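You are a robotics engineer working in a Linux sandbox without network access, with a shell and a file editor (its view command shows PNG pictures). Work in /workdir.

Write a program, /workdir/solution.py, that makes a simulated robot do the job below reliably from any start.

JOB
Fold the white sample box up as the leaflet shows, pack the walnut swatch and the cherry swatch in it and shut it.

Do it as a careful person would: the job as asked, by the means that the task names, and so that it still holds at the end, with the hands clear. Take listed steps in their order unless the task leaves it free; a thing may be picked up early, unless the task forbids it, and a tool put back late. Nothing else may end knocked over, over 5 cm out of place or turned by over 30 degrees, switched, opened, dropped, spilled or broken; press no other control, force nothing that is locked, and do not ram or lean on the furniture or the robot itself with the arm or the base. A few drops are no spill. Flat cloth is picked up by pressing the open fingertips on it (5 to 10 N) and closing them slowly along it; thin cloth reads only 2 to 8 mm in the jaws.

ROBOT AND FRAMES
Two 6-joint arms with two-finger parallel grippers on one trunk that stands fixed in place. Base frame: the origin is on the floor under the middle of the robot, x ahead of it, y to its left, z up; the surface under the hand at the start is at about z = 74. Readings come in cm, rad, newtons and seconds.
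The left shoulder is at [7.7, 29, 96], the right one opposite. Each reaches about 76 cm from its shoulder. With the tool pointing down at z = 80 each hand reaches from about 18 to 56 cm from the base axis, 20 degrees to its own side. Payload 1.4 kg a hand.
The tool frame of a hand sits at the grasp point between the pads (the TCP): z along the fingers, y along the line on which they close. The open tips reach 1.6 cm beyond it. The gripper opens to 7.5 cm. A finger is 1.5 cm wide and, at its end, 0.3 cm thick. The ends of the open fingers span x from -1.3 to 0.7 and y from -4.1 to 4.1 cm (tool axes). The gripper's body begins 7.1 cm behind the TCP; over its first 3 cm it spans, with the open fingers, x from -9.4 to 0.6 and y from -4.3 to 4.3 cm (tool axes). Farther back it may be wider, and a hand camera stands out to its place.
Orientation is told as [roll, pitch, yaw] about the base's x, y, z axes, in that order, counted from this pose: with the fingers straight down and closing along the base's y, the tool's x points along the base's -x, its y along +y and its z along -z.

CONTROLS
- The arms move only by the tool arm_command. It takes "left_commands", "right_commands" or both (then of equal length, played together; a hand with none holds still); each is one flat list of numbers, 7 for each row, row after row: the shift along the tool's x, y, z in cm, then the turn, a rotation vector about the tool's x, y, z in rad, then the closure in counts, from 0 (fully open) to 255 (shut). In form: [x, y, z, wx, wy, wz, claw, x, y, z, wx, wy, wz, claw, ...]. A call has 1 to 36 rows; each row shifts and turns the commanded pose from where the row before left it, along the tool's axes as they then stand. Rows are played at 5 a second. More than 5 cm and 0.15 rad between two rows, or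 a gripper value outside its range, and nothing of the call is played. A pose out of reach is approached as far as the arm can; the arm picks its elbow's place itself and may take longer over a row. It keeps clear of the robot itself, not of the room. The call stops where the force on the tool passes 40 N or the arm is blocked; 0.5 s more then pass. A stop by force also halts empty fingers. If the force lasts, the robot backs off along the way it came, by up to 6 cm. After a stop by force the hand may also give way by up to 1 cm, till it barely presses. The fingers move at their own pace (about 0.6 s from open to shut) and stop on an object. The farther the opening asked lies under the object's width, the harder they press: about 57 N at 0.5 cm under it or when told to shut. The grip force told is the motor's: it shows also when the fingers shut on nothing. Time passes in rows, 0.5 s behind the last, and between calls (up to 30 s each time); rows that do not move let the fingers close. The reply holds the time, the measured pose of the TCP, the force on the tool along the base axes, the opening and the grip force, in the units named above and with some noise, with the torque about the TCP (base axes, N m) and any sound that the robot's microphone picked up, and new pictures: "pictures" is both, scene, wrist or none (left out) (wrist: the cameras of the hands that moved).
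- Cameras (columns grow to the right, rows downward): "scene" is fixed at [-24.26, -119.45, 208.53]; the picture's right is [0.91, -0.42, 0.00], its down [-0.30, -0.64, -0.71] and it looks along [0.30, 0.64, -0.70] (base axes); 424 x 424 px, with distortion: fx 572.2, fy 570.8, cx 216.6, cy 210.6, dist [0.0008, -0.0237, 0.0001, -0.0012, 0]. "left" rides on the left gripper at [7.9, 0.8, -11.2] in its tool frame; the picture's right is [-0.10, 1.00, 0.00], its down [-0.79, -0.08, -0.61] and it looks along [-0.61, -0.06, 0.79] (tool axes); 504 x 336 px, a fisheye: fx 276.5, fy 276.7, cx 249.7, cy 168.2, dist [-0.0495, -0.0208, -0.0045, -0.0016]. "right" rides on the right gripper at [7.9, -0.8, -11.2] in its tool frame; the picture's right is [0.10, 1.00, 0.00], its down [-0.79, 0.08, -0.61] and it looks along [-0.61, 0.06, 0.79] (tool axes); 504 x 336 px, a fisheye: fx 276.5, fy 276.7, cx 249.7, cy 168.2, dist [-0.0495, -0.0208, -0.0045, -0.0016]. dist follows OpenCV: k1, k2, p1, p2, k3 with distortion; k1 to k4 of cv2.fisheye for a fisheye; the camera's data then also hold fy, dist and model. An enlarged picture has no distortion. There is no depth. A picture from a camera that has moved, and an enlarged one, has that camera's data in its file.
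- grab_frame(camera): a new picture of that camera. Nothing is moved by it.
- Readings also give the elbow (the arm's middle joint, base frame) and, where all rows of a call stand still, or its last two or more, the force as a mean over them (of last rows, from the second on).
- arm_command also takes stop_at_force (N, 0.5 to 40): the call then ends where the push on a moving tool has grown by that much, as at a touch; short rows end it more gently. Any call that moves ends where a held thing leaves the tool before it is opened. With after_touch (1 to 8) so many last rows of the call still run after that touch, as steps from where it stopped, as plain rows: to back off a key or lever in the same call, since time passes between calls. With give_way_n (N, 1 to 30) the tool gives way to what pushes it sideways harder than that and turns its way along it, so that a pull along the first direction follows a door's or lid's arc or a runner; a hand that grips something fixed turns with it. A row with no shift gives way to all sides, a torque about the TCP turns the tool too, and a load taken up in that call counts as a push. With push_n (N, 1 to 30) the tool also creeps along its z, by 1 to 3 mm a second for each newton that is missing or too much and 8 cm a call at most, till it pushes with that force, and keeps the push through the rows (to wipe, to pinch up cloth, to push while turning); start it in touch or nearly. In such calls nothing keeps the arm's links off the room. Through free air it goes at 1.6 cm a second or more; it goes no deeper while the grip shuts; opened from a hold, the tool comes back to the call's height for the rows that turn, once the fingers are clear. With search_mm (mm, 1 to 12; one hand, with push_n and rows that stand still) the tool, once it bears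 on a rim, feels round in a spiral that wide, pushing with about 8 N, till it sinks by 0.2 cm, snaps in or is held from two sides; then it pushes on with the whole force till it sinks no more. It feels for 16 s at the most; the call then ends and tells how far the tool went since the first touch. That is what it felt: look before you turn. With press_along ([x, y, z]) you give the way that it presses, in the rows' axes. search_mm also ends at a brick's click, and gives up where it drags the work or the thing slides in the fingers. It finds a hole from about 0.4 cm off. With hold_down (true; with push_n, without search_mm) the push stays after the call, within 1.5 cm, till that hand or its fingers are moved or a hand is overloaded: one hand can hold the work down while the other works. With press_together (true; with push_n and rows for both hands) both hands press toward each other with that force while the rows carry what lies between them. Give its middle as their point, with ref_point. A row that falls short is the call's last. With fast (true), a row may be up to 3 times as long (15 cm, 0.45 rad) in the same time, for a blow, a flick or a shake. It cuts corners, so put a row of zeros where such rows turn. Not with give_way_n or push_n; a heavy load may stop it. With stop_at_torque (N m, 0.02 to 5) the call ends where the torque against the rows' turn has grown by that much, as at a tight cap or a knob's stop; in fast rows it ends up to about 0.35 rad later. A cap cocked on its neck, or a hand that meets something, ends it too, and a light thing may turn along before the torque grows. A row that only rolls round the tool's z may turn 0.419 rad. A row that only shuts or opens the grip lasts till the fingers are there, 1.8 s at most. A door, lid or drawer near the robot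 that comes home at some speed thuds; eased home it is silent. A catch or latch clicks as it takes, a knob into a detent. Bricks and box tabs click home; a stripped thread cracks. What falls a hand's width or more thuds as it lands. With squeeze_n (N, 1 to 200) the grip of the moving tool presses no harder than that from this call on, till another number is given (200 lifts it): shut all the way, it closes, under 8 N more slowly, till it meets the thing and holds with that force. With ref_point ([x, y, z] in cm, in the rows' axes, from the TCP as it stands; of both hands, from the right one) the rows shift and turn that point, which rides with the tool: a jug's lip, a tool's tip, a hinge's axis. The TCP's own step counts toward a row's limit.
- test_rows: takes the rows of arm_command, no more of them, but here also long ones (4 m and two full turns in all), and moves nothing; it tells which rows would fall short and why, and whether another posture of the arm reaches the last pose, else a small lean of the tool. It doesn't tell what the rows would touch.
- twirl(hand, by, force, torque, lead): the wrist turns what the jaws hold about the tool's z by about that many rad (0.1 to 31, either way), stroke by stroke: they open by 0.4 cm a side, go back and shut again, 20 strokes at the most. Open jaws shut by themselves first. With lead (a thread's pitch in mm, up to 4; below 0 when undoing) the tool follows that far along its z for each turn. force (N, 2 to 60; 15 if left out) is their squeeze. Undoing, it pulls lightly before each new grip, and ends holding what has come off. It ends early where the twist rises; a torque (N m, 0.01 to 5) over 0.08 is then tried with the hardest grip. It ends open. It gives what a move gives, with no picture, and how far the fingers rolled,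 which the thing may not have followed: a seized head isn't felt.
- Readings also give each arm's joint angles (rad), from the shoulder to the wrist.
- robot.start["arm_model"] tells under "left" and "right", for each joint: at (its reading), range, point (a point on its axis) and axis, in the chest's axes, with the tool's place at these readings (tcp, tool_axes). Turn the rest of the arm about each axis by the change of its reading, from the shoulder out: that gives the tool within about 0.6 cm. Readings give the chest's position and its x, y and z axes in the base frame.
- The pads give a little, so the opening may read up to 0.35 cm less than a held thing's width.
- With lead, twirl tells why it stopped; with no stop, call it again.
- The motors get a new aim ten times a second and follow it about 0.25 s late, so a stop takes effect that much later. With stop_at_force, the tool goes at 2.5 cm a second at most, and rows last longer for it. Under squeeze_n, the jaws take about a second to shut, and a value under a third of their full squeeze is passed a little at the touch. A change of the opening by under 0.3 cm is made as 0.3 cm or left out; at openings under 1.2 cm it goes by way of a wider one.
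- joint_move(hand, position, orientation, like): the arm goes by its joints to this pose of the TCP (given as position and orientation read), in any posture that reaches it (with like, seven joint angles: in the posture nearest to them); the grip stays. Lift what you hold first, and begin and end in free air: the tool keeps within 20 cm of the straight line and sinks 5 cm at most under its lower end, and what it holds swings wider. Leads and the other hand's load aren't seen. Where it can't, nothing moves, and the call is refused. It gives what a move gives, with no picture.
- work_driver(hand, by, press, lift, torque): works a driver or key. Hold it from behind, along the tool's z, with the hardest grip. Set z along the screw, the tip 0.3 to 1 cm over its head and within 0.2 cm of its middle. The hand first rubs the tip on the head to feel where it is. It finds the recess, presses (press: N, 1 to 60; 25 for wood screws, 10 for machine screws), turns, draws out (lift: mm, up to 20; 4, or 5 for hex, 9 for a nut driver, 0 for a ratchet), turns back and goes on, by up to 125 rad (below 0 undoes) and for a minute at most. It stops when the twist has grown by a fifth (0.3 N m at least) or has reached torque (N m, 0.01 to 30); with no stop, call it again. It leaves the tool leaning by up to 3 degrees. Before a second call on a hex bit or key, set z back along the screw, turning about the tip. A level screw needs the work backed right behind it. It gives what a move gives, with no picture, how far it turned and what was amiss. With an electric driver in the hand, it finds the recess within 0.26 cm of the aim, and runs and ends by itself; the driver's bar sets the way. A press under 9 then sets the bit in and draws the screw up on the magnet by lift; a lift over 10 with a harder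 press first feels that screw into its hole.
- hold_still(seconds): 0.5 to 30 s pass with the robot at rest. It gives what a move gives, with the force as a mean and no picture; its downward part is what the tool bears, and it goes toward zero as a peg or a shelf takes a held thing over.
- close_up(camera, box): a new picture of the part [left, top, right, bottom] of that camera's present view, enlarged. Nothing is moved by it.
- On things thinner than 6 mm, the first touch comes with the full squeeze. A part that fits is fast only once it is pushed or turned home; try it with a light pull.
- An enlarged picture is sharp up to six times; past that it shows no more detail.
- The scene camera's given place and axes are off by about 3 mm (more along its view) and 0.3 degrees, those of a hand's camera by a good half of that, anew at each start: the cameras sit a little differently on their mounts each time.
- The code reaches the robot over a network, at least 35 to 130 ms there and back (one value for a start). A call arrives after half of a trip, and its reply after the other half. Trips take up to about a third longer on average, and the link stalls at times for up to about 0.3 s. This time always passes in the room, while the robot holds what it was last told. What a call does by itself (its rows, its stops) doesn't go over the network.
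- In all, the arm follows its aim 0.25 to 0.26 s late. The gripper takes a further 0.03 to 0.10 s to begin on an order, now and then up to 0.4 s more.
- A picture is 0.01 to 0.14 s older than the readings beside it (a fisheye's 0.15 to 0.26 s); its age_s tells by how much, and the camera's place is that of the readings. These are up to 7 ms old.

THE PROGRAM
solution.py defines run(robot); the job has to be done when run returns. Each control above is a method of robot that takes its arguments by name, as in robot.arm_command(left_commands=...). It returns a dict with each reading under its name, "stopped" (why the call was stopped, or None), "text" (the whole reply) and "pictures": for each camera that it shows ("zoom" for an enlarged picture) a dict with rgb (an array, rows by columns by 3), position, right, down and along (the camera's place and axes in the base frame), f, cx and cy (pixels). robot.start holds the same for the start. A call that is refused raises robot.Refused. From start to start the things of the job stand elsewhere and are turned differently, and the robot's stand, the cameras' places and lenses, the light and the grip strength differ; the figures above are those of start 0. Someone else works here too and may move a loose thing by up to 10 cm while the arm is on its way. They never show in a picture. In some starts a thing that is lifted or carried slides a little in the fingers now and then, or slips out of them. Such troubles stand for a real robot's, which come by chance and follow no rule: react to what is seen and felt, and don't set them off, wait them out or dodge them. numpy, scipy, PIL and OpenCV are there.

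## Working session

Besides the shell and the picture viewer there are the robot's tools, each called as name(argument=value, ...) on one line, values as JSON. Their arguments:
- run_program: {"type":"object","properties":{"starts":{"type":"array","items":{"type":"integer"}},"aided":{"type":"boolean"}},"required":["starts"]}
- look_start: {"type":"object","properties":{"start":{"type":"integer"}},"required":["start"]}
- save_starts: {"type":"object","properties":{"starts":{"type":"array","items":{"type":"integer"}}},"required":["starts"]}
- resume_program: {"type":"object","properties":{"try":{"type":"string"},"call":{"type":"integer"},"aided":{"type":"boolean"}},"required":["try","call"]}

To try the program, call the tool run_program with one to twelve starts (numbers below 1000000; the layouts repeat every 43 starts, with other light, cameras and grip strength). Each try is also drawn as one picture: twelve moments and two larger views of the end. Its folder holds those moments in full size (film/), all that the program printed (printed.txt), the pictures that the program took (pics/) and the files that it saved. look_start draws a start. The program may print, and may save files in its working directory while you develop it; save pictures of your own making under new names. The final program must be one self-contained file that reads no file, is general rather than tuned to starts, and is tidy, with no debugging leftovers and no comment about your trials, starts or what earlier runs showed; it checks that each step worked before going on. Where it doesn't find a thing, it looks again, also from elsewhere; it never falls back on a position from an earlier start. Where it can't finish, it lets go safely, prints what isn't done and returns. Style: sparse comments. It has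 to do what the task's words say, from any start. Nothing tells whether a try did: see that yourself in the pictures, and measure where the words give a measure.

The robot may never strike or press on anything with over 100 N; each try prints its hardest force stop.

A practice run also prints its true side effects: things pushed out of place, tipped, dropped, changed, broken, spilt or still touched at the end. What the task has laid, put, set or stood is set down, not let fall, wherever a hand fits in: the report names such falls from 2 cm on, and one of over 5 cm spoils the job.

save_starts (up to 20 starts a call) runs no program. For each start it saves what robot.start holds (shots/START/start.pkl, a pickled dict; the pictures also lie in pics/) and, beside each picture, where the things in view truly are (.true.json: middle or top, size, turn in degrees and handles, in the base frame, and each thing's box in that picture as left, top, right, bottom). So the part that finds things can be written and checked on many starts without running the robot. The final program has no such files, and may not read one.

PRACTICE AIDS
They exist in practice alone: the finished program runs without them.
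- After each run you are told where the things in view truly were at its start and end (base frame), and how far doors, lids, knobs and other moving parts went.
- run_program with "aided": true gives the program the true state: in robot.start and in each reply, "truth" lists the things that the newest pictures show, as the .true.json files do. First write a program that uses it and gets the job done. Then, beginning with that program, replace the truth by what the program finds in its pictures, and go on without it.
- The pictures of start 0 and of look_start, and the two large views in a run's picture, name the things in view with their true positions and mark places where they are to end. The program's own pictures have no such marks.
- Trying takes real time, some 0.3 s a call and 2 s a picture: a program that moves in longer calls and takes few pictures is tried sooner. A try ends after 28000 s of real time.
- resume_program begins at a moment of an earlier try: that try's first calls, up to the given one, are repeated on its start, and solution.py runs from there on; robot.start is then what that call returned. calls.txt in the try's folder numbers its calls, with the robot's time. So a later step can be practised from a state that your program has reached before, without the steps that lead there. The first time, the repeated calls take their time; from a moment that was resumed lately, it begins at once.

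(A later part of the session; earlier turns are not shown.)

```bash
cd /workdir && cat src/50_plan.py src/60_strokes.py
```

```text
# Planning

BARE, FAIR, GOOD, AMPLE = 0.1, 0.45, 1.1, 1.5  # merits of a plan, about its least clearance
OUTLINE = CORNERS + [42, 44, 49, 50, 53, 54, 55, 57]
FEET = [('base', u, v) for u in (-8, 8) for v in (-7, 7)] + [('lid', u, v) for u in (-6, 6) for v in (15, 25)]


def card_room(steps, shapes, touched):
    """Clearance of the hand from the table and from the raised panels; its fingers may meet the touched ones."""
    balls = hand_at(steps.tcp, steps.R, steps.width)
    room = (balls[..., 2] - balls[..., 3] - shapes[0].t[0, 2])[..., HAND[:, 2] < -2].min((1, 2)) * 2
    for k, shape in shapes.items():
        here, flat = balls[:, k % balls.shape[1]], shape.flat()
        room = np.minimum(room, np.minimum(shape.gap(here[:, ~FINGERS], flat),
                                           shape.gap(here[:, FINGERS], flat + list(touched)) + 0.5))
    return room


def apart(worker, helpers, firm):
    """Gap between a working arm and each helping one; a rough pass leaves the likeliest for a fine one."""
    rough = ball_gap(helpers[0][:, OUTLINE], worker[0, 1::3][:, OUTLINE].reshape(-1, 4))
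    near, gaps = np.argsort(-np.minimum(rough - 1.5, firm) - 0.01 * rough)[:20], np.full(len(rough), -1.0)
    gaps[near] = np.min([ball_gap(b[near], a[::-2].reshape(-1, 4)) for a, b in zip(worker, helpers)], 0) - 0.8
    return gaps


class Task:
    """The ways of doing one stroke. stroke(shape, *option) gives its steps and the creases' angles at each.

    The other hand does the helper's task meanwhile, and comes nearest at that task's step numbered nearest.
    """

    def __init__(self, shape, stroke, options, touched=(), liking=lambda *option: 0, helper=None, nearest=0):
        self.stroke, self.options, self.helper, self.nearest = stroke, list(options), helper, nearest
        strokes = [stroke(shape, *option) for option in self.options]
        shapes = {k: shape.folded(folds) for k, (_, folds) in enumerate(strokes[0]) if folds is not None}
        self.steps = Step(*(np.array([[step[i] for step, _ in s] for s in strokes], float) for i in range(6)))
        self.room = card_room(self.steps, shapes, touched)
        self.liking = np.array([liking(*option) for option in self.options], float)
        if helper:
            room = card_room(Step(*(a[:, :1] for a in helper.steps)), shapes, ())
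            helper.room = np.minimum(helper.room, room)

    def way(self, shape, option):
        return [step for step, _ in self.stroke(shape, *option)]


Plan = namedtuple('Plan', 'merit arm option help')


class Planner(Cell):

    def rate(self, arm, task, R=np.eye(3), t=ZERO):
        """The ways that this arm can take, their merits, and its balls as they stand and as they are commanded."""
        good = np.flatnonzero(task.room > 0)
        steps = Step(*(a[good] for a in task.steps)).moved(R, t)
        q, aim = arm.solve(steps)
        merit = np.minimum(task.room[good], 10 * np.minimum(arm.margin(q), arm.margin(aim)).min(1) - 0.3)
        good, q, aim, width, merit = (a[merit > 0] for a in (good, q, aim, steps.width, merit))
        (p, R), (to, To) = arm.fk(q)[:2], arm.fk(aim)[:2]
        twist = np.arccos(np.minimum((np.sum(R * To, (2, 3)) - 1) / 2, 1))
        strain = np.maximum(norm(to - p, axis=2) / 11.5, twist / 0.35)
        balls = np.stack([arm.balls(q, width), arm.balls(aim, width)])
        room = [8 * (1 - strain), own_gap(balls).min(0) - 0.5]
        room += [block_gap(balls[0], *block) - 0.3 for block in self.things.values()]
        return good, np.minimum(np.min(room, (0, 2), initial=AMPLE), merit), balls

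    def plan(self, task, R=np.eye(3), t=ZERO, least=0, enough=np.inf):
        """The best way to do a task, were the box first moved by (R, t)."""
        best, score, helper = Plan(-1, None, None, None), -np.inf, task.helper
        for arm in self.arms.values():
            good, merit, balls = self.rate(arm, task, R, t)
            if helper and merit.max(initial=0) > least:
                ways, firm, bodies = self.rate(self.other(arm), helper, R, t)
                if not len(ways):
                    continue
            for i in np.argsort(-worth(merit, task.liking[good]))[:16]:
                value, liking, option = merit[i], task.liking[good[i]], None
                if value > least and worth(value, liking) > score and helper:
                    both = np.minimum(firm, apart(balls[:, i], bodies[:, :, helper.nearest], firm))
                    j = np.argmax(worth(both, helper.liking[ways]))
                    value, option = min(value, both[j]), helper.options[ways[j]]
                if value > least and worth(value, liking) > score:
                    best, score = Plan(value, arm, task.options[good[i]], option), worth(value, liking)
                if best.merit > enough:
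                    return best
        return best

    def stands(self, shape, R, t):
        """Room that the box would have on the table, were it moved by (R, t)."""
        feet = np.array([shape.at(*foot) for foot in FEET if foot[0] in shape.flat()]) @ R.T + t
        rim = with_radii(shape.edge(RIM, 0 * RIM)[0] @ R.T + t, 0)
        blocks = [PLATFORM] + [block for thing, block in self.things.items() if thing not in self.contents]
        return min(self.inland(feet).min(), *(block_gap(rim, *block) for block in blocks))

    def ease(self, tasks, least, R=np.eye(3), t=ZERO, enough=GOOD):
        """The merit of the hardest of these tasks, or 0 if it is below least."""
        for task in tasks:
            enough = min(enough, self.plan(task, R, t, least, enough).merit)
            if enough < least:
                return 0
        return enough

    def sure_ease(self, tasks, least, centre, way, angle):
        """As ease, for a move of the box that may end a little off."""
        merit = self.ease(tasks, least, *motion(centre, way, angle))
        for x, y, slip in ((1, 1, -3.5), (1, -1, 3.5), (-1, 1, 3.5), (-1, -1, -3.5)):
            if merit > max(least, 0.35):
                merit = 0.35 + self.ease(tasks, max(least - 0.35, BARE), *motion(centre, way + [x, y, 0], angle + slip),
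                                         merit - 0.35)
        return merit * (merit > least)

    def course(self, way, angle):
        """Moves from where the box is, the last one given, between which it can be slid straight; None if there are none."""
        shape, goal = self.box.shape(), np.array([*way[:2], angle])
        least = min(self.stands(shape, np.eye(3), ZERO) - 0.3, 0.8)

        def free(a, b):
            return all(self.stands(shape, *motion(shape.t[0], move * [1, 1, 0], move[2])) > least
                       for move in np.linspace(a, b, 3 + int(norm((b - a) * [1, 1, 0.3]) / 3))[1:-1])

        if free(ZERO, goal):
            return [goal]
        for via in sorted(product((0, 0.5, 1), repeat=3), key=np.std):
            if free(via * goal, via * goal) and free(ZERO, via * goal) and free(via * goal, goal):
                return [via * goal, goal]

    def moves(self, notch, reach, room):
        """Shifts and turns that take the box to where it has room, with their costs, the smallest first."""
        shape, (*_, yaw) = self.box.shape(), self.box.pose
        turns = (np.arange(-45, 76, notch) - yaw + 180) % 360 - 180 if 'lid' in shape.flat() else [0]
        moves = [(np.array([x, y, self.table]) - shape.t[0], angle)
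                 for x, y, angle in product(np.arange(25, 50, 2.), np.arange(-reach, reach + 1, 4.), turns)]
        for cost, way, angle in sorted(((norm(w) / 25 + abs(a) / 50, w, a) for w, a in moves), key=lambda move: move[0]):
            if not settled(way, angle) and self.stands(shape, *motion(shape.t[0], way, angle)) > room:
                yield cost, way, angle

    def best_move(self, lines):
        """The name of a line of tasks and the course of a small move of the box that brings it well within reach,
        and other lines too if it can."""
        centre, bonus = self.box.shape().t[0], 0.5 * (len(lines) > 1)
        best, score, ease = (next(iter(lines)), []), -np.inf, 0
        for grid, name in product(((15, 22, 1.5), (7.5, 30, 0.7)), lines):
            for cost, way, angle in self.moves(*grid):
                if bonus - cost < score:
                    break
                merit = self.sure_ease(lines[name], max(BARE, GOOD + (score + cost - bonus) / 2.5), centre, way, angle)
                if merit and (course := self.course(way, angle)):
                    more = any(self.ease(lines[other], 0.7, *motion(centre, way, angle), 0.7) for other in lines if other != name)
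                    if (value := 2.5 * (merit - GOOD) - cost + bonus * more) > score:
                        best, score, ease = (name, course), value, merit
            if ease > FAIR:
                break
        return best


def settled(way, angle):
    return norm(way) < 1 and abs(angle) < 3.5


def worth(merit, liking):
    return merit + liking + 3 * np.minimum(merit - 0.6, 0)


def motion(centre, way, angle):
    R = turn(Z, angle)
    return R, centre + way - R @ centre


# Strokes: each gives a list of (step, creases' angles there)

MOMENT = 17.0  # N cm that it takes to bend a long crease
WALL = 4.72
LENGTH = {'side': WALL, 'inner': 4.34, 'tuck': 3.87, 'wing': 3.9}
PRESSING = {True: ((146, 8, 243), (152, 13, 248), (158, 17, 253), (164, 21, 257), (168, 25, 261)),
            False: ((152, 6, 239), (163, 7, 248), (172, 9, 257), (175, 12, 260))}  # angle, force, its direction


class Across:
    """A hand set across a crease of the base, its inner finger towards the base."""
    INNER, OUTER = -1, 1

    def __init__(self, shape, name, along, body, pitch):
        i = NAMES.index(name)
        R, t = shape.R[PARENT[i]], shape.t[PARENT[i]]
        self.origin = R @ (CREASE[i] + along * np.abs(HINGE[i])) + t
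        self.out, self.axis, self.up = R @ WAY[i], R @ HINGE[i], R[:, 2]
        yaw = bearing(self.axis * body)
        self.R = down(yaw, pitch, yaw)
        self.spread = np.sign(self.out @ self.R[:, 1]) * V / 2
        self.tip = lowest(self.R)

    def ray(self, degrees):
        return np.cos(rad(degrees)) * self.out + np.sin(rad(degrees)) * self.up

    def on(self, r, degrees, off=CARD / 2):
        """A point on the outer face of the flap."""
        return self.origin + r * self.ray(degrees) + off * self.ray(degrees - 90)

    def step(self, finger, at, width, roll=0, force=ZERO, torque=ZERO):
        return Step(at, turn(self.axis, roll) @ self.R, self.tip + finger * width * self.spread, width, force, torque)


def nip(shape, name, along, body, pitch):
    """One finger pins the crease while the other grips the flat flap's edge, and the hand rolls."""
    hand, length = Across(shape, name, along, body, pitch), LENGTH[name.split()[-1]]
    at, width = hand.on(-0.6, 0, -CARD), length + 1.5
    steps = [hand.step(hand.INNER, at + height * Z, width, -2.5) for height in (2.5, 0.7, 0)]
    steps.append(hand.step(hand.INNER, at, width, -2.5, -23 * Z, -4 * width * hand.axis))
    for roll in np.linspace(6, 37, 5):
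        steps.append(hand.step(hand.INNER, at, length + 0.4, roll, -22 * Z, MOMENT * hand.axis))
    steps += [hand.step(hand.INNER, at, width + 0.3, 30, -8 * Z), hand.step(hand.INNER, at + 0.5 * Z, OPEN, 15),
              hand.step(hand.INNER, at + 4 * Z, OPEN, 0)]
    return [(step, {}) for step in steps]


def sweep(shape, name, limit, along, body, pitch, leans):
    """The outer finger's pad carries a slightly raised flap up and over, and presses it down."""
    hand, first, kind = Across(shape, name, along, body, pitch), shape.angle(name), name.split()[-1]
    length, moment = LENGTH[kind], MOMENT * (0.88 if kind == 'side' else 0.82)
    depth = np.clip(length * np.sin(rad(first)) - 0.2, 0.6, 1.4)

    def posture(degrees):
        return np.interp(degrees, [30, 80], [5, 3]), -np.interp(degrees, [30, 110], leans)

    def carrying(degrees, load, away=0.0):
        width, roll = posture(degrees)
        if degrees < 90 + roll:
            at, r = hand.on(length, degrees) - depth * hand.ray(90 + roll), length
        else:
            at, r = hand.on(length - 1.3, degrees), length - 1.3
        grip = np.interp(degrees, [25, 65], [4, 0]) * (load > 0)
        force = load * moment / r * hand.ray(degrees + 90) - grip * hand.ray(degrees)
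        return hand.step(hand.OUTER, at + away * hand.out, width, roll, force), {name: degrees}

    before, after = carrying(first, 0, 1.2), carrying(min(65, 0.45 * limit), 0, 0.6)
    steps = [(before[0].raised(2.5), before[1]), before, carrying(first, 0, -0.2), carrying(first, 0.2)]
    top = min(limit, 141)
    steps += [carrying(first + f * (top - first), min(1, 0.4 + 3 * f)) for f in np.linspace(0, 1, 10)[1:]]
    for degrees, press, way in PRESSING[kind == 'side']:
        if degrees <= limit:
            steps.append((hand.step(hand.OUTER, hand.on(length - 1.0, degrees), *posture(degrees), press * hand.ray(way)),
                          {name: degrees}))
    return steps + [carrying(top - 1, 0.3), carrying(top - 36, 0.3), after, (after[0].raised(4), after[1])]


def press(shape, spot, force, width, yaw, lean, towards):
    """The fingertips hold the card down; the directions are counted from the box's u."""
    own = bearing(shape.R[0, :, 0])
    R = down(own + yaw, lean, own + towards)
    return [(Step(shape.at(*spot, CARD), R, lowest(R), width, -force * Z), {})]


def drag(shape, way, angle, spot, force, width, yaw, pitch):
    """The fingertips press on the card and take it along."""
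    first, centre = press(shape, spot, force, width, yaw, pitch, yaw)[0][0], shape.t[0]
    steps = [first.moved(*motion(centre, f * way, f * angle))
             for f in np.linspace(0, 1, 2 + int(max(norm(way) / 4, abs(angle) / 10)))]
    return [(first, {})] + [(step._replace(force=step.force + 0.4 * force * unit(step.at - before.at)), None)
                            for before, step in zip(steps, steps[1:])]


def gaze(shape, target, distance, yaw, lean):
    """The hand's camera looks at a point, past the fingers."""
    return [(Step(target, down(yaw, lean, yaw), np.array([6, 0, distance - 11.2])), {})]


def fold_ear(shape, name, body, lean):
    """One fingertip sweeps an ear round to its side wall. The hand turns so that no slanted flank of the finger
    meets the ear's top edge, which would push the wall over instead. Last it sets the wall upright again."""
    i = NAMES.index(name)
    side, first = NAMES[PARENT[i]], -42 if shape.angle(name) < 10 else min(shape.angle(name), 70) - 25
    way, inwards = shape.R[0] @ WAY[i], -shape.R[0] @ WAY[PARENT[i]]
    origin, sense = shape.at('base', CREASE[PARENT[i], 0], CREASE[i, 1], 1.4), cross(way, inwards)[2]
    slant = WALL * np.cos(rad(min(shape.angle(side), 88)))

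    def finger(degrees, off, push=0.0, r=4.3):
        ray, ahead = (np.cos(a) * way + np.sin(a) * inwards for a in rad([degrees, degrees + 90]))
        turned = np.interp(degrees, [-45, 0, 90, 165], [-10, 25, 55, 90] if body > 0 else [0, 40, 45, 0])
        width = np.interp(degrees, [0, 90], [6.5, 3.5])
        R = down(bearing(body * way) + sense * turned, lean, bearing(-way))
        step = Step(origin + r * ray - off * ahead, R, TIP - sense * body * width / 2 * V, width, push * ahead)
        return step, {name: degrees, side: 86}

    def wall(outside, height, push=0.0):
        R, at = down(bearing(body * way), lean, bearing(-way)), origin - 2 * way - outside * inwards + height * Z
        return Step(at, R, TIP - sense * body * 2.5 * V, 5.0, push * inwards), {name: 90, side: 86}

    before, after = finger(first, slant + 1.6), finger(125, 1.2)
    steps = [finger(first + f * (152 - first), 0.5, 1.7) for f in (0.12, 0.3, 0.53, 0.7, 0.86, 1)]
    steps += [finger(175, 0.5, 2.0, 3.9), finger(150, 0.8), after, (after[0].raised(5), after[1])]
    steps += [wall(2.2, 5), wall(2.2, 2), wall(0.1, 2, 2.0), wall(1.5, 2), wall(1.5, 5.5)]
    return [(before[0].raised(5), before[1]), before, *steps]


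def on_inner(shape, along, front, top, inner, inset):
    """A point on the outer face of the inner wall, the way into that face, and the creases' angles."""
    folds = {'front': front, 'top': top, 'inner': inner}
    folded = shape.folded(folds)
    return folded.at('inner', along, -17.88 + inset, 0), folded.axes('inner')[:, 2], folds


def raise_front(shape, along, body, pitch):
    """The outer pad carries the front flap up, stands it against the ears and bends its top over."""
    hand, lean, width = Across(shape, 'front', along, body, pitch), 25, 4.5
    first = np.array([shape.angle(name) for name in ('front', 'top', 'inner')])
    depth = np.clip((on_inner(shape, along, *first, 0)[0][2] - shape.t[0, 2]) / np.cos(rad(lean)), 0.3, 1.3)

    def carrying(angles, push, grip=0.0, away=0.0):
        at, into, folds = on_inner(shape, along, *angles, np.interp(sum(angles), [65, 65.1, 120], [0, 1.2, 2.5]))
        outwards = hand.ray(sum(angles))
        if sum(angles) < 90 - lean:
            outwards = unit(at - hand.origin)
            at, into = at - depth * hand.ray(90 - lean), cross(hand.axis, outwards)
        return hand.step(hand.OUTER, at + away * hand.out, width, -lean, push * into - grip * outwards), folds

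    before, after, bent = carrying(first, 0, away=1.2), carrying((48, 38, first[2]), 0, away=0.6), first[1:] + [7, 11]
    steps = [(before[0].raised(2.5), before[1]), before, carrying(first, 0, away=-0.2)]
    steps += [carrying((first[0] + f * (90 - first[0]), *bent), 2.4, grip)
              for f, grip in ((0.08, 2.5), (0.2, 2), (0.35, 1), (0.55, 1), (0.78, 1), (1, 1))]
    steps += [carrying((94, top, first[2] + 18), 7.0, -2.0) for top in (25, 50, 72)]
    return steps + [carrying((80, 50, bent[1]), 1.5), carrying((62, 40, first[2]), 0.5), after, (after[0].raised(3), after[1])]


def curled(shape):
    return shape.angle('top') + shape.angle('inner') > 88


def roll_front(shape, along, body, pitch):
    """The inner finger rolls the flap over the ears and down; the outer one follows and backs the front wall.
    A flap that is curled already is first stood up by the outer finger."""
    hand = Across(shape, 'front', along, body, pitch)
    first = [shape.angle(name) for name in ('front', 'top', 'inner')]

    def rolling(front, top, inner, push, off, width=6.0, lean=15, back=0.0):
        at, into, folds = on_inner(shape, along, front, top, inner, 1.2)
        return hand.step(hand.INNER, at - off * into, width, -lean, push * into - back * hand.out), folds

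    def standing(f, push, away=0.0):
        front = first[0] + f * (92 - first[0])
        at = hand.on(WALL, front) - np.clip(WALL * np.sin(rad(front)) - 0.4, 0.3, 1.3) * hand.ray(max(front, 65))
        return hand.step(hand.OUTER, at + away * hand.out, OPEN, -25, push * hand.ray(front + 90)), {'front': front}

    if curled(shape):
        steps = [standing(0, 0, 1.6), standing(0.1, 1), standing(0.4, 2.5), standing(0.7, 3), standing(1, 4)]
    else:
        steps = [rolling(*first, 0, 1.6), rolling(70, first[1] + 5, first[2] + 3, 1.5, 0.3), rolling(88, 48, 22, 3, 0.2),
                 rolling(94, 60, 29, 5, 0.1, 5.5), rolling(93, 74, 33, 5.5, 0, 4.6, 15, 2)]
    steps = [(steps[0][0].raised(3), steps[0][1]), *steps]
    steps += [rolling(93, 86, 37, 6, 0, 4.2, 12, 5), rolling(93, 90, 50, 6, 0, 3.6, 8, 7)]
    folds = {'front': 90, 'top': 90, 'inner': 70}
    low = [hand.step(hand.OUTER, hand.on(r, 90), width, -lean, -press * Z - 2 * hand.out)
           for r, width, lean, press in ((1.4, 3.5, 3, 9), (0.2, 3.3, 0, 12), (0.3, 3.3, 0, 0))]
    shut = hand.step(0, hand.on(0.75, 90, -0.4), 1.0)
    return steps + [(step, folds) for step in (*low, shut, shut._replace(width=3.5), shut._replace(width=3.5).raised(6))]


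def lock_front(shape, along, body, pitch):
    """A light pinch works the tabs down into their slots, and a push on the wall's top drives them home."""
    hand = Across(shape, 'front', along, body, pitch)
    pinch = [hand.step(0, hand.on(r, 90, -0.4), width, 0, -push * Z) for r, width, push in
             ((7, 3.5, 0), (1.3, 3.5, 0), (1.3, 1, 0), (1.3, 1, 14), (1.3, 1, 1), (1.3, 3.5, 1), (7, 3.5, 0))]
    drive = [hand.step(0, hand.on(r, 90, -0.6), 0.0, 0, -push * Z)
             for r, push in ((6.5, 0), (5.65, 0), (4.95, 5), (4.95, 12), (4.95, 20), (4.95, 28), (4.95, 0), (8.5, 0))]
    return [(step, {}) for step in pinch + drive]


def on_lid(shape, lid, back=None):
    """The blank with its lid swung to an angle, the back wall leading, and the creases' angles."""
    back = min(max(lid - 9, lid * 0.6), 90) if back is None else back
    folds = {'back': back, 'lid': lid - back}
    return shape.folded(folds), folds


def lift_lid(shape, wing, body, lean):
    """A light pinch on a wing, which pivots between the pads, lifts the lid off the table."""
    v = shape.R[0, :, 1]

    def carrying(degrees, push=0.0, width=0.0, away=0.0):
        folded, folds = on_lid(shape, degrees)
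        R = down(bearing(body * v), np.interp(degrees, [20, 58], [0, lean]), bearing(v))
        at = folded.at(wing, np.sign(CREASE[NAMES.index(wing), 0]) * 11.0, 20.5) - away * R[:, 2]
        return Step(at, R, TIP, width, push * folded.axes('lid')[:, 2]), folds

    steps = [carrying(0, 0, 3.5, 4), carrying(0, 0, 3.5), carrying(0)]
    steps += [carrying(degrees, min(degrees / 25, 1.3)) for degrees in (10, 26, 42, 58)]
    return steps + [carrying(42, 0.5), carrying(26), carrying(26, 0, 3.5), carrying(26, 0, 3.5, 4.5)]


def swing_lid(shape, along, yaw, lean, home):
    """Shut fingers get under the lid's end and swing it up until the back wall stands. On its way home they carry
    it on till the other hand takes it over, back the box up from behind, and last press the lid down.
    A lid that has been bent before is pushed next to its crease, or its wings would catch on the back ears."""
    v, back, bent = shape.R[0, :, 1], shape.angle('back'), shape.angle('lid') > 28
    first = back + shape.angle('lid')

    def carrying(degrees, push, away=0.0):
        wall = np.interp(degrees, [first, max(first + 1, 148)], [back, 90]) if bent or degrees == first else None
        folded, folds = on_lid(shape, degrees, wall)
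        R = down(bearing(v) + yaw, np.interp(degrees - 40 * bent, [50, 110], [lean, 30]), bearing(-v))
        flank = rad(max(degrees, 103 - lean))
        inwards, ahead = -np.cos(flank) * v - np.sin(flank) * Z, np.cos(flank) * Z - np.sin(flank) * v
        deep = np.interp(degrees, [149, 156], [13.7, 7.5]) if bent else np.interp(degrees, [105, 150], [3.3, 7.5])
        at = folded.at('lid', along, 28.2, 0) + deep * inwards - 0.35 * ahead
        return Step(at + away * v, R, TIP, 0.0, push * min(12 / (15.3 - deep), 2.6) * folded.axes('lid')[:, 2]), folds

    before = carrying(first, 0, 3.5)
    steps = [(carrying(first, 0, 5.5)[0].raised(2.5), before[1]), before]
    if not home:
        steps += [carrying(first + f * (102 - first), min(3 * f, 1.2)) for f in np.linspace(0, 1, 7)]
        after = carrying(36, 0, 4)
        return steps + [carrying(80, 0.5), carrying(55, 0), after, (after[0].raised(5), after[1])]
    steps += [carrying(first + f * (156 - first), min(3 * f, 1.2)) for f in np.linspace(0, 1, 9)]
    last, folds = steps[-1]
    behind = [Step(shape.at('base', along, at, z), last.R, TIP, 0.0)
              for at, z in ((6, 11), (10.5, 8), (9.8, 3.5), (8.5, 3.5), (4.5, 8), (3, 6.3), (3, 5.6))]
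    behind.append(behind[-1]._replace(force=-17 * Z - 2.5 * v))
    return steps + [(step, folds) for step in (last.raised(2), *behind[:4])] + [(step, None) for step in behind[4:]]


def tuck_in(shape, along, body, pitch):
    """The outer pad holds the lid down by its tuck, bends the tuck in over the front wall and goes down with it
    behind the wall. It is drawn out when the other hand presses on the lid."""
    hand, u = Across(shape, 'front', along, body, pitch), shape.R[0, :, 0]
    lid, first = shape.angle('lid'), shape.angle('tuck')

    def carrying(lid, tuck, moment=0.0, away=0.0, press=0.0, lean=14):
        folds = {'back': 90, 'lid': lid, 'tuck': tuck}
        folded = shape.folded(folds)
        at = folded.at('tuck', along, 28.13 + 2.6, 0)
        levers = [cross(u, at - folded.at(name, along, CREASE[NAMES.index(name), 1])) for name in ('lid', 'tuck')]
        force = np.linalg.solve([*levers, u], [11, moment, 0]) - press * Z if moment else ZERO
        return hand.step(hand.OUTER, at - away * folded.axes('tuck')[:, 2], OPEN, -lean, force), folds

    steps = [(hand.step(hand.OUTER, shape.at('base', along, v, z), 0.0, -35), {'back': 45, 'lid': 0})
             for v, z in ((-10.5, 7), (-9.6, 2.2), (-8.7, 2.2), (-14, 7), (-13, 13))]
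    steps += [carrying(lid, first, away=3), carrying(lid, first, away=1), carrying(lid + 2, first + 2, 2)]
    steps += [carrying(69, first + 6, 3)]
    steps += [carrying(69 + 2 * f, first + 6 + f * (102 - first), 3 + 11 * f) for f in (0.12, 0.3, 0.5, 0.7, 0.88, 1)]
    steps += [carrying(74.5, 108, 14, lean=17), carrying(79, 109, 14, lean=20), carrying(83, 110, 13, press=1, lean=21)]
    deep, folds = steps[-1]
    out = [deep._replace(at=deep.at + far * hand.ray(65), force=pull * Z) for far, pull in ((0, -1), (1.2, 4), (2.5, 2), (7, 0))]
    return steps + [(step, folds) for step in out]


def press_lid(shape, along, body, pitch):
    """Shut fingers press the lid down till it lies flush."""
    hand = Across(shape, 'front', along, body, pitch)
    first = min(shape.angle('back') + shape.angle('lid') - 90, 88)

    def top(lid, push=0.0, height=0.0):
        folds = {'back': 90, 'lid': lid}
        return hand.step(0, shape.folded(folds).at('lid', along, 26.3, 0) + height * Z, 0.0, -14, -push * Z), folds

    steps = [top(first, 0, 3), top(first, 0, 0.8)]
    steps += [top(first + f * (90 - first), push) for f, push in ((0.5, 3), (1, 3), (1, 4.5), (1, 6), (1, 8), (1, 10), (1, 12), (1, 15))]
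    return steps + [top(90), top(90, 0, 5)]


def grasp(pose, floor, above, opening, body, along, lean, towards):
    """The hand comes down on a swatch, with a finger beside each of its long sides."""
    R = down(pose[2] + body, lean, pose[2] + body + towards)
    at = np.array([*pose[:2], floor + 0.35 + opening / 2 * abs(R[2, 1])]) + along * heading(pose[2] + body)
    return [Step(at + 0.9 * R[:, 2] * [1, 1, 0] + height * Z, R, lowest(R), opening) for height in (above, 2.2, 0)]


def carry(shape, swatch, goal, body, flip, along, lean):
    steps = grasp(swatch.pose, swatch.floor, 6.5, 7.2, body, along, *lean) + grasp(*goal, 5.8, flip, along, *lean)
    return [(step, {}) for step in steps]
```

```bash
cd /workdir && cat src/65_tasks.py src/70_hands.py src/75_eyes.py
```

```text
# Tasks: each stroke with the ways in which it may be done

ALONG = {'inner': (-2.4, -1.2, 0, 1.2, 2.4), 'side': (-5.5, -3, 0, 3, 5.5), 'wing': (19.3, 21, 22.8, 24.5),
         'tuck': (-5.5, -3, 0, 3, 5.5)}
PITCHES = (-28, -14, 0, 14, 28)
FRONT, LID = ['front', 'top', 'inner'], ['back', 'lid', 'tuck']
SIDES, WINGS = ['far side', 'near side'], ['near wing', 'far wing']
EARS = ['near back ear', 'far back ear', 'near front ear', 'far front ear']


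def upright(spot, force, width, yaw, lean, towards):
    return 0.5 * np.cos(rad(lean))


def pressing(shape, spots, force):
    """A hand holds the card down with both fingertips."""
    ways = product(spots, range(0, 360, 30), (-40, *PITCHES))
    task = Task(shape, press, [(spot, force, OPEN, yaw, pitch, yaw) for spot, yaw, pitch in ways], liking=upright)
    task.room -= 0.7
    return task


def leaning(shape, spots, force, towards):
    """A hand holds the card down with shut fingers while it leans out of the other one's way."""
    ways = product(spots, [force], [0.0], range(0, 360, 45), (20, 35), (towards - 35, towards, towards + 35))
    return Task(shape, press, ways, liking=upright)


def nipping(shape, name):
    along = ALONG[name.split()[-1]]
    return Task(shape, nip, product([name], along, (1, -1), PITCHES), [name],
                lambda name, at, body, pitch: -abs(pitch) / 40 - abs(at - np.mean(along)) / 50)


def sweeping(shape, name, limit):
    kind, out = name.split()[-1], WAY[NAMES.index(name), 0]
    spots, force = {'side': ([('base', out * u, v) for u in (-5, -1.5) for v in (-6, -3, 0, 3, 6)], 25),
                    'wing': ([('lid', out * u, v) for u in (-5, -1.5) for v in (17, 19.5, 22, 25)], 20),
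                    'tuck': ([('lid', u, v) for u in (-4.5, 0, 4.5) for v in (16, 18)], 20)}[kind]
    ways = product([name], [limit], ALONG[kind], (1, -1), PITCHES, ((12, 12), (12, 32), (24, 24)))
    return Task(shape, sweep, ways, [name], lambda *way: -abs(way[4]) / 50 - way[5][0] / 200, pressing(shape, spots, force))


def turning_in(shape, name):
    end, side = WAY[NAMES.index(name), 1], BLANK[name][0]
    ways = [(name, 1, lean) for lean in (5, 15, 24)] + [(name, -1, lean) for lean in (26, 30, 34)]
    return Task(shape, fold_ear, ways, [name, side], lambda name, body, lean: 0.2 * body - abs(lean - 20) / 100,
                pressing(shape, [('base', u, -end * v) for u in (-4, 0, 4) for v in (2, 6, 10)], 16))


def fronting(shape, stroke):
    return Task(shape, stroke, product((-2.2, 0, 2.2), (1, -1), PITCHES), FRONT + EARS[2:],
                lambda along, body, pitch: -abs(pitch) / 60 - abs(along) / 20,
                leaning(shape, [('base', 0, v) for v in (3, 5.5)], 25, -90))


def in_base(shape):
    return leaning(shape, [('base', u, v) for u in (-4, 0, 4) for v in (-2, 1.5)], 14, 90)


def lifting(shape):
    return Task(shape, lift_lid, product(WINGS, (1, -1), (0, 8, 16)), WINGS, helper=in_base(shape))


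def swinging(shape, home):
    helper = in_base(shape)
    if home:
        helper = Task(shape.folded({'back': 90, 'lid': 62}), tuck_in, product((-3, 0, 3), (1, -1), PITCHES), FRONT + LID,
                      lambda along, body, pitch: -abs(pitch) / 40 - abs(along) / 10, nearest=5)
    return Task(shape, swing_lid, product((-3, 0, 3), range(-90, 91, 30), (48, 55), [home]), LID,
                lambda along, yaw, lean, home: lean / 50 - abs(along) / 20, helper)


def locking(shape):
    return Task(shape, lock_front, product((-2.2, 0, 2.2), (1, -1), PITCHES), FRONT + EARS[2:],
                lambda along, body, pitch: -abs(pitch - 10) / 40 - abs(along) / 10)


def closing(shape):
    return Task(shape, press_lid, product((-3, 0, 3), (1, -1), PITCHES), FRONT + LID,
                lambda along, body, pitch: -abs(pitch) / 40 - abs(along) / 10)


def carrying(shape, swatch, goals):
    """Goals are (pose, height of the floor, height of the approach), the best first."""
    leans = [(0, 0), *product((12, 24, 36), [0]), (12, 180), (24, 180), *product((10,), (-90, 90)),
             *product((18,), (-135, -45, 45, 135))]

    def liking(swatch, goal, body, flip, along, lean):
        rank = [goal is other for other in goals].index(True)
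        return -lean[0] / 40 - abs(lean[0] * np.sin(rad(lean[1]))) / 15 - abs(along) / 5 - rank / 20
    return Task(shape, carry, product([swatch], goals, (0, 180), (0, 180), (0, -2.5, 2.5), leans), liking=liking)


# Carrying strokes out

class Hands(Planner):

    def go(self, arm, steps, **options):
        self.move({arm: arm.path(steps)}, **options)

    def go_shut(self, arm, steps, **options):
        """The fingers squeeze what they hold, whatever the steps' openings."""
        self.go(arm, [step._replace(width=0.0) for step in steps], **options)

    def near(self, arm, step, within=0.2):
        """Go to a step close by in free air, and learn how the arm sags there."""
        for _ in range(4):
            self.go(arm, [step], wait=1)
            arm.sag += np.clip(arm.solve(step)[0] - arm.q, -0.02, 0.02)
            self.trace(arm, step, step.at - arm.where(step.point))  # DEV
            if norm(arm.where(step.point) - step.at) < within:
                break

    def reach(self, arm, step, wait=1):
        """Bring a hand to a step through free air; the other hand makes way if it has to."""
        q, other = arm.solve(step)[0], self.other(arm)
        way = np.linspace(arm.q, q, 8)
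        if not other.holding and ball_gap(arm.balls(way, step.width), self.other_balls(arm)).min() < 2:
            self.park(other)
        self.travel(arm, q, None if len(arm.load) else step.width, wait)

    def park(self, arm):
        q = arm.ik(np.array([29, 42 * arm.side, 91.0]), down(0))
        if norm(q - arm.q) > 0.1:
            self.travel(arm, q, wait=0)

    def let_go(self, *arms):
        paths = {}
        for arm in arms:
            if arm.holding:
                step, arm.holding = arm.holding._replace(at=arm.where(arm.holding.point)), None
                paths[arm] = [(arm.solve(step.raised(height))[0], None) for height in (0, 0, 2.5)]
        if paths:
            self.play(paths, pace=3)

    def withdraw(self):
        """Let go of everything where it is, setting a carried thing down first, and lift both hands."""
        for arm in sorted(self.arms.values(), key=lambda arm: -arm.where()[2]):
            here = Step(arm.where(), arm.fk(arm.q)[1], TIP, min(arm.width + 1, OPEN))
            if len(arm.load) and arm.width > 1:
                here = here._replace(at=np.array([*here.at[:2], self.table + 0.3]))
                self.play({arm: [(arm.solve(here)[0], None)]}, pace=1.5, wait=1)
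                here = here._replace(at=arm.where())
            arm.holding, arm.load = None, arm.load[:0]
            self.play({arm: [(arm.solve(here)[0], None), (arm.solve(here)[0], here.width)]}, wait=2, squeeze_n=200)
            if here.at[2] < self.table + 9:
                self.play({arm: [(arm.solve(here.raised(self.table + 10 - here.at[2]))[0], None)]}, pace=2, wait=1)
            self.resume(arm)

    def follow(self, strokes, gain=0.7, pace=2.5, tries=1):
        """Take steps one by one, adding to their loads what the last ones turned out to lack.
        With more tries, a step is repeated till the card has given way."""
        extra = {arm: 0 for arm in strokes}
        for steps in zip(*strokes.values()):
            for _ in range(tries):
                self.move({arm: arm.path([step], extra[arm]) for arm, step in zip(strokes, steps)}, pace=pace)
                short = []
                for arm, step in zip(strokes, steps):
                    lag = step.at - arm.where(step.point)
                    self.trace(arm, step, lag)  # DEV
                    short.append(lag @ unit(step.force))
                    if step.force[2] < -6 and lag[2] < 0.5:
                        step = step._replace(at=step.at - lag[2] * Z)
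                    extra[arm] = 0.7 * extra[arm] + gain * (arm.solve(step)[0] - arm.q)
                    strain = norm(arm.fk(arm.q + extra[arm])[0] - arm.fk(arm.q)[0])
                    extra[arm] *= 4 / max(strain, 4)
                if short[0] < 0.45:
                    break
            if short[0] > 2.2:
                raise Trouble('the card does not give way')


# Looking

class Swatch:
    def __init__(self, pose, floor, shade):
        self.pose, self.floor, self.shade = pose, floor, shade

    @property
    def block(self):
        return np.array([*self.pose[:2], self.floor + SWATCH[2] / 2]), SWATCH / 2, turn(Z, self.pose[2])


def swatch_border(pose, floor):
    return oblong(*SWATCH[:2])[0] @ turn(Z, pose[2]).T + [*pose[:2], floor]


def evidence(box):
    return box.found - 1.5 * box.missed


def sound(box, odds=1.3):
    return box.found > 40 and box.found > odds * box.missed


class Eyes(Hands):
    fresh = False  # nothing has touched the box since it was last seen as a whole

    def fit(self, views, folds, pose=None):
        box = self.box.fitted(views[0], folds, pose)
        for view in views[1:]:
            found, missed = box.found, box.missed
            box = box.fitted(view, {name: box.angle(name) for name in folds}, sigma=3)
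            box.found, box.missed = box.found + found, box.missed + missed
        return box

    def match(self, views, guesses, reach=14):
        """The box fitted to pictures from each guess of its creases, and sought if it is not where it was."""
        fits = [self.fit(views, folds) for folds in guesses]
        best = max(fits, key=evidence)
        for i, folds in enumerate(guesses if reach and best.found < 2.5 * best.missed else ()):
            self.box.place(views[0], self.box.x)
            pose, _ = search(views[:1], box_rim(self.box.shape().folded(folds)), paler, self.box.pose, reach, 36, 0.4)
            moved = self.fit(views, folds, pose)
            if sound(moved) and evidence(moved) > max(evidence(fits[i]), 0) + 30:
                fits[i] = moved
        return fits

    def look(self, arm, folds={}, reach=14):
        self.view = self.snap(arm)
        box, = self.match([self.view], [folds], reach)
        self.trace_look(self.view, box, [folds])  # DEV
        if sound(box):
            self.adopt(box)
        self.box.place(self.view, self.box.x)
        return box

    def wood(self, view):
        """The table's colour in a view."""
        grid = np.stack(np.meshgrid(np.arange(18., 80, 2), np.arange(-50., 50, 2), [self.table]), -1).reshape(-1, 3)
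        colours = view.colours(grid[None, self.inland(grid) > 2])[0]
        tone = colours[:, 2] - colours[:, 0]
        return np.nanmedian(colours[tone <= np.nanpercentile(tone, 40)], 0)

    def suggest(self, view, box, guesses):
        """Angles of the guessed creases that put card where a view is white, and cut edges or table where it is brown."""
        names, starts, view = list(guesses[0]), np.array([list(folds.values()) for folds in guesses]), deepcopy(view)
        box.place(view, box.x)
        for swatch in self.swatches:
            view.blank_out(*swatch.block)
        shape, eye, moving = box.shape(), view.eye, CARRIED[[NAMES.index(name) for name in names]].any(0)
        rim = np.flatnonzero(moving[EDGE_PANEL])[::4]
        swept = np.vstack([shape.folded(dict(zip(names, angles))).edge(rim, 0 * rim)[0]
                           for angles in self.random.uniform(starts.min(0) - 15, starts.max(0) + 15, (60, len(names)))])
        within = np.zeros(view.tone.shape, np.uint8)
        cv2.fillConvexPoly(within, cv2.convexHull(view.project(swept)[0].clip(-999, 1999).astype(np.int32)), 1)
        pixels = np.argwhere(cv2.dilate(within, np.ones((9, 9))) & np.isfinite(view.tone))
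        chosen = tuple(self.random.permutation(pixels)[:9000].T)
        rays = view.rays[chosen] @ view.M.T
        area = (view.project(swept.mean(0))[1] / view.f) ** 2 * max(len(pixels) / 9000, 1)
        faces = view.colours(shape.edge(RIM, 0 * RIM)[0][None] * 0.8 + 0.2 * shape.t[0])[0]
        card, wood = np.nanpercentile(faces[:, 2] - faces[:, 0], 60), self.wood(view) @ [-1, 0, 1]
        brown = np.nan_to_num((card - view.tone) / max(card - wood, 0.15))
        brown = np.clip(1.6 * brown + cv2.morphologyEx(brown, cv2.MORPH_TOPHAT, np.ones((5, 5))) - 0.55, 0, 1)[chosen]
        ground = eye + rays * ((self.table - eye[2]) / np.minimum(rays[:, 2], -0.01))[:, None]
        leaflet = block_gap(with_radii(np.linspace(ground, (ground + eye) / 2, 8, axis=1), 0), *self.things['leaflet'])
        bare = (1 - brown) * (self.inland(ground) > 1) * (ground[:, 0] > 19) * (leaflet > 1.5)
        still = shape.cast(eye, rays, ~moving)

        def misfit(angles):
            first, cut = shape.folded(dict(zip(names, angles))).cast(eye, rays, moving, still)
            return area * np.where(np.isinf(first), bare, np.abs(cut - brown)).sum()
        return [dict(zip(names, angles)) for angles in likeliest(misfit, starts, self.random)]

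    def confirm(self, arm):
        """Check from where a hand is that the box still stands as planned with."""
        before = self.box.pose
        self.box.may_have_moved(0.3, 1)
        box = self.look(arm)
        if norm((self.box.pose - before) * [1, 1, 0.2]) > 2 or box.missed > max(box.found, 30) and not self.fresh:
            raise Trouble('the box is not where it was')

    def peer(self, target, tried, names=(), distance=27):
        """Bring a camera to a place apart from the tried ones where it sees a point and these creases; gives its arm."""
        shapes, choices = self.shapes(), []
        task = Task(shapes[0], gaze, product([target], distance + np.array([0, -5, 6]), range(-120, 121, 30), (0, 15, 30, 45)))
        task.room = np.min([card_room(task.steps, {0: shape}, ()) - 1 for shape in shapes], 0)
        eyes = task.steps.tcp[:, 0] + task.steps.R[:, 0] @ [7.9, 0, -11.2]
        merits = [(shapes[0].insight(eye, target, names) if names else 0) - abs(far - distance) / 8 - lean / 60
                  - max(16 - shapes[0].gap(with_radii(eye[None], 0)), 0) / 3 - sum(max(3 - norm(eye - e) / 6, 0) for e in tried)
                  for eye, (_, far, _, lean) in zip(eyes, task.options)]
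        for arm in self.arms.values():
            good, room, _ = self.rate(arm, task)
            for i in good[room > 0.9]:
                step, = task.way(shapes[0], task.options[i])
                choices.append((0.4 * norm(arm.solve(step)[0] - arm.q) - merits[i], i, arm.hand, step))
        for _, i, hand, step in sorted(choices)[:4]:
            tried.append(eyes[i])
            self.let_go(*self.arms.values())
            with suppress(Trouble):
                self.park(self.other(self.arms[hand]))
                self.reach(self.arms[hand], step, wait=2)
                return self.arms[hand]

    def locate(self, arm=None):
        """Find the box again: from where a hand is, else from better places."""
        self.box.may_have_moved(0.4, 1.5)
        self.fresh, tried = False, []
        if not arm or not sound(self.look(arm), 2.5):
            for distance in (27, 27, 33, 33, 33):
                if (arm := self.peer(self.box.shape().t[0], tried, distance=distance)) and sound(self.look(arm)):
                    self.fresh = True
                    return
            raise Trouble('the box cannot be made out')

    def inspect(self, *guesses):
        """Find out where the box is and which guess of some creases holds, from as many places as it takes."""
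        names, tried, self.fresh = list(guesses[0]), [], False
        guesses = self.doubts = [{name: folds[name] for name in names} for folds in guesses]
        scores = 25.0 * (np.arange(len(guesses)) == 0)
        self.box.expect({name: angle for name in NAMES if abs(angle := self.box.angle(name)) > 20}, 1.2)
        self.box.expect(guesses[0], 5)
        for attempt, distance in enumerate((27, 27, 27, 33, 33, 33)):
            shape = self.box.shape()
            middle = np.mean([shape.at(name, *np.mean(BLANK[name][3][0], 0)) for name in names], 0)
            if not (arm := self.peer(0.75 * middle + 0.25 * shape.t[0], tried, names, distance)):
                continue
            self.box.may_have_moved(0.4, 1.5)
            views = self.snap(arm), self.snap(arm, NARROW)
            fits = self.match(views, guesses)
            best = max(fits, key=evidence)
            if not sound(best, 10 if best.shape().differs(shape) else 5):
                more = self.suggest(views[1], best, guesses)
                fits += [self.fit(views, folds, best.pose) for folds in more]
                guesses, scores = guesses + more, np.r_[scores, [scores.max() - 60] * len(more)]
            if sound(max(fits, key=evidence)):
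                scores = scores + [evidence(box) for box in fits]
                order = np.argsort(-scores)[:6]
                fits, scores = [fits[i] for i in order], scores[order]
                guesses = [{name: box.angle(name) for name in names} for box in fits]
                lead = scores[0] - max((s for s, box in zip(scores, fits) if box.shape().differs(fits[0].shape())), default=-1e3)
                self.fresh = sound(fits[0])
                if self.fresh:
                    self.adopt(fits[0])
            self.trace_inspect(views, fits, scores, names)  # DEV
            if self.fresh and (lead > 60 and sound(fits[0], 3) or attempt >= 2):
                self.box.expect(guesses[0], 1.2)
                self.doubts = []
                return
        raise Trouble('the box cannot be made out')

    def survey(self):
        """Find the blank, the leaflet, the table's edges and the swatches."""
        self.things['leaflet'] = leaflet_block([45, 0, 0], TABLE, 200)
        self.box.put([38, 10, 0], 20, 90)
        views = []
        for x, y, z, yaw, lean in ((30, 26, 104, -12, 38), (35, 14, 96, 70, 8), (33, 22, 97, 20, 25)):
            for arm in sorted(self.arms.values(), key=lambda arm: -arm.side * arm.where()[1]):
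                if y < 20:
                    self.park(self.other(arm))
                R = down(arm.side * yaw, lean, arm.side * yaw)
                self.reach(arm, Step(np.array([x, arm.side * y, z]), R, ZERO), wait=2)
                views.append(self.snap(arm))
            fits = []
            for view in (view for view in views if view.arm.hand == 'left'):
                pose, _ = search([view], box_rim(self.box.shape()), paler, self.box.pose, 28, 180, 0.4)
                fits.append(self.box.fitted(view, pose=pose))
            if len(views) > 2 and max(map(evidence, fits)) > 120:
                break
        else:
            raise Trouble('the blank was not found')
        self.box.put(max(fits, key=evidence).pose, 2, 5)
        for view in views * 2:
            if sound(box := self.box.fitted(view)):
                self.adopt(box)
        for view in views:
            self.box.place(view, self.box.x * ~np.isin(np.arange(len(self.box.x)), self.box.own(view.arm)[6:12]))
        shape = self.box.shape()
        self.top = table_outline(views, shape)
        pose, merit = search(views, leaflet_rim(self.table), paler, np.array([60, 15, 0]), 30, 45, 0.4,
                             lambda places: shape.gap(with_radii(places[:, None] + self.table * Z, 0)) > 2)
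        self.things['leaflet'] = leaflet_block(pose, self.table, LEAFLET[0] if merit > 0.3 else 200)
        self.trace_survey(views, pose, merit)  # DEV
        self.find_swatches(views)

    def spot(self, view, pose, reach, floor):
        """The likeliest swatch near a pose in a view, apart from the known ones; None if there is none."""
        def allowed(places):
            apart = [block_gap(with_radii(places[:, None] + s.block[0] * Z, 0), *s.block) > 2 for s in self.swatches]
            return np.all([self.inland(places) > 1, places[:, 0] > 16, *apart], 0)

        for swatch in self.swatches:
            view.blank_out(*swatch.block)
        wood = self.wood(view)
        pose, _ = search([view], swatch_rim(floor, True), redder_than(wood), pose, reach, 90, 0.4, allowed)
        pose, merit = search([view], swatch_rim(floor), redder_than(wood), pose, 1.5, 12, 0.1)
        self.trace_spot(view, pose, merit)  # DEV
        if merit > 0.62:
            points, out = swatch_rim(floor)(view, pose)
            inside = (points - 0.5 * out) @ turn(Z, pose[2]).T + [*pose[:2], 0]
            return Swatch(pose, floor, np.nanmedian((view.colours(inside[None]) - wood) @ [1, 0, -1]))

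    def note(self, swatch):
        self.swatches.append(swatch)
        self.things[swatch] = swatch.block

    def forget(self, swatch):
        self.swatches.remove(swatch)
        del self.things[swatch]

    def review(self):
        """Look at each swatch from close by, so that their shades compare."""
        for swatch in list(self.swatches):
            self.forget(swatch)
            self.find_swatches(first=[swatch.pose[:2]])

    def find_swatches(self, views=(), first=()):
        """Look till both swatches are known."""
        def more():
            yield from sorted(views, key=lambda view: view.arm.side)
            for x, y in (*first, (52, -16), (30, -20), (48, 5), (45, -35), (28, 5), (40, 30), (62, -10), (25, -35)):
                if arm := self.peer(np.array([x, y, self.table]), [], distance=30):
                    self.look(arm)
                    yield self.view

        views_left = more()
        while len(self.swatches) < 2:
            view = next(views_left, None)
            if view is None:
                raise Trouble('a swatch was not found')
            while len(self.swatches) < 2 and (swatch := self.spot(view, np.array([42, -5, 0]), 40, self.table)):
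                self.note(swatch)
```

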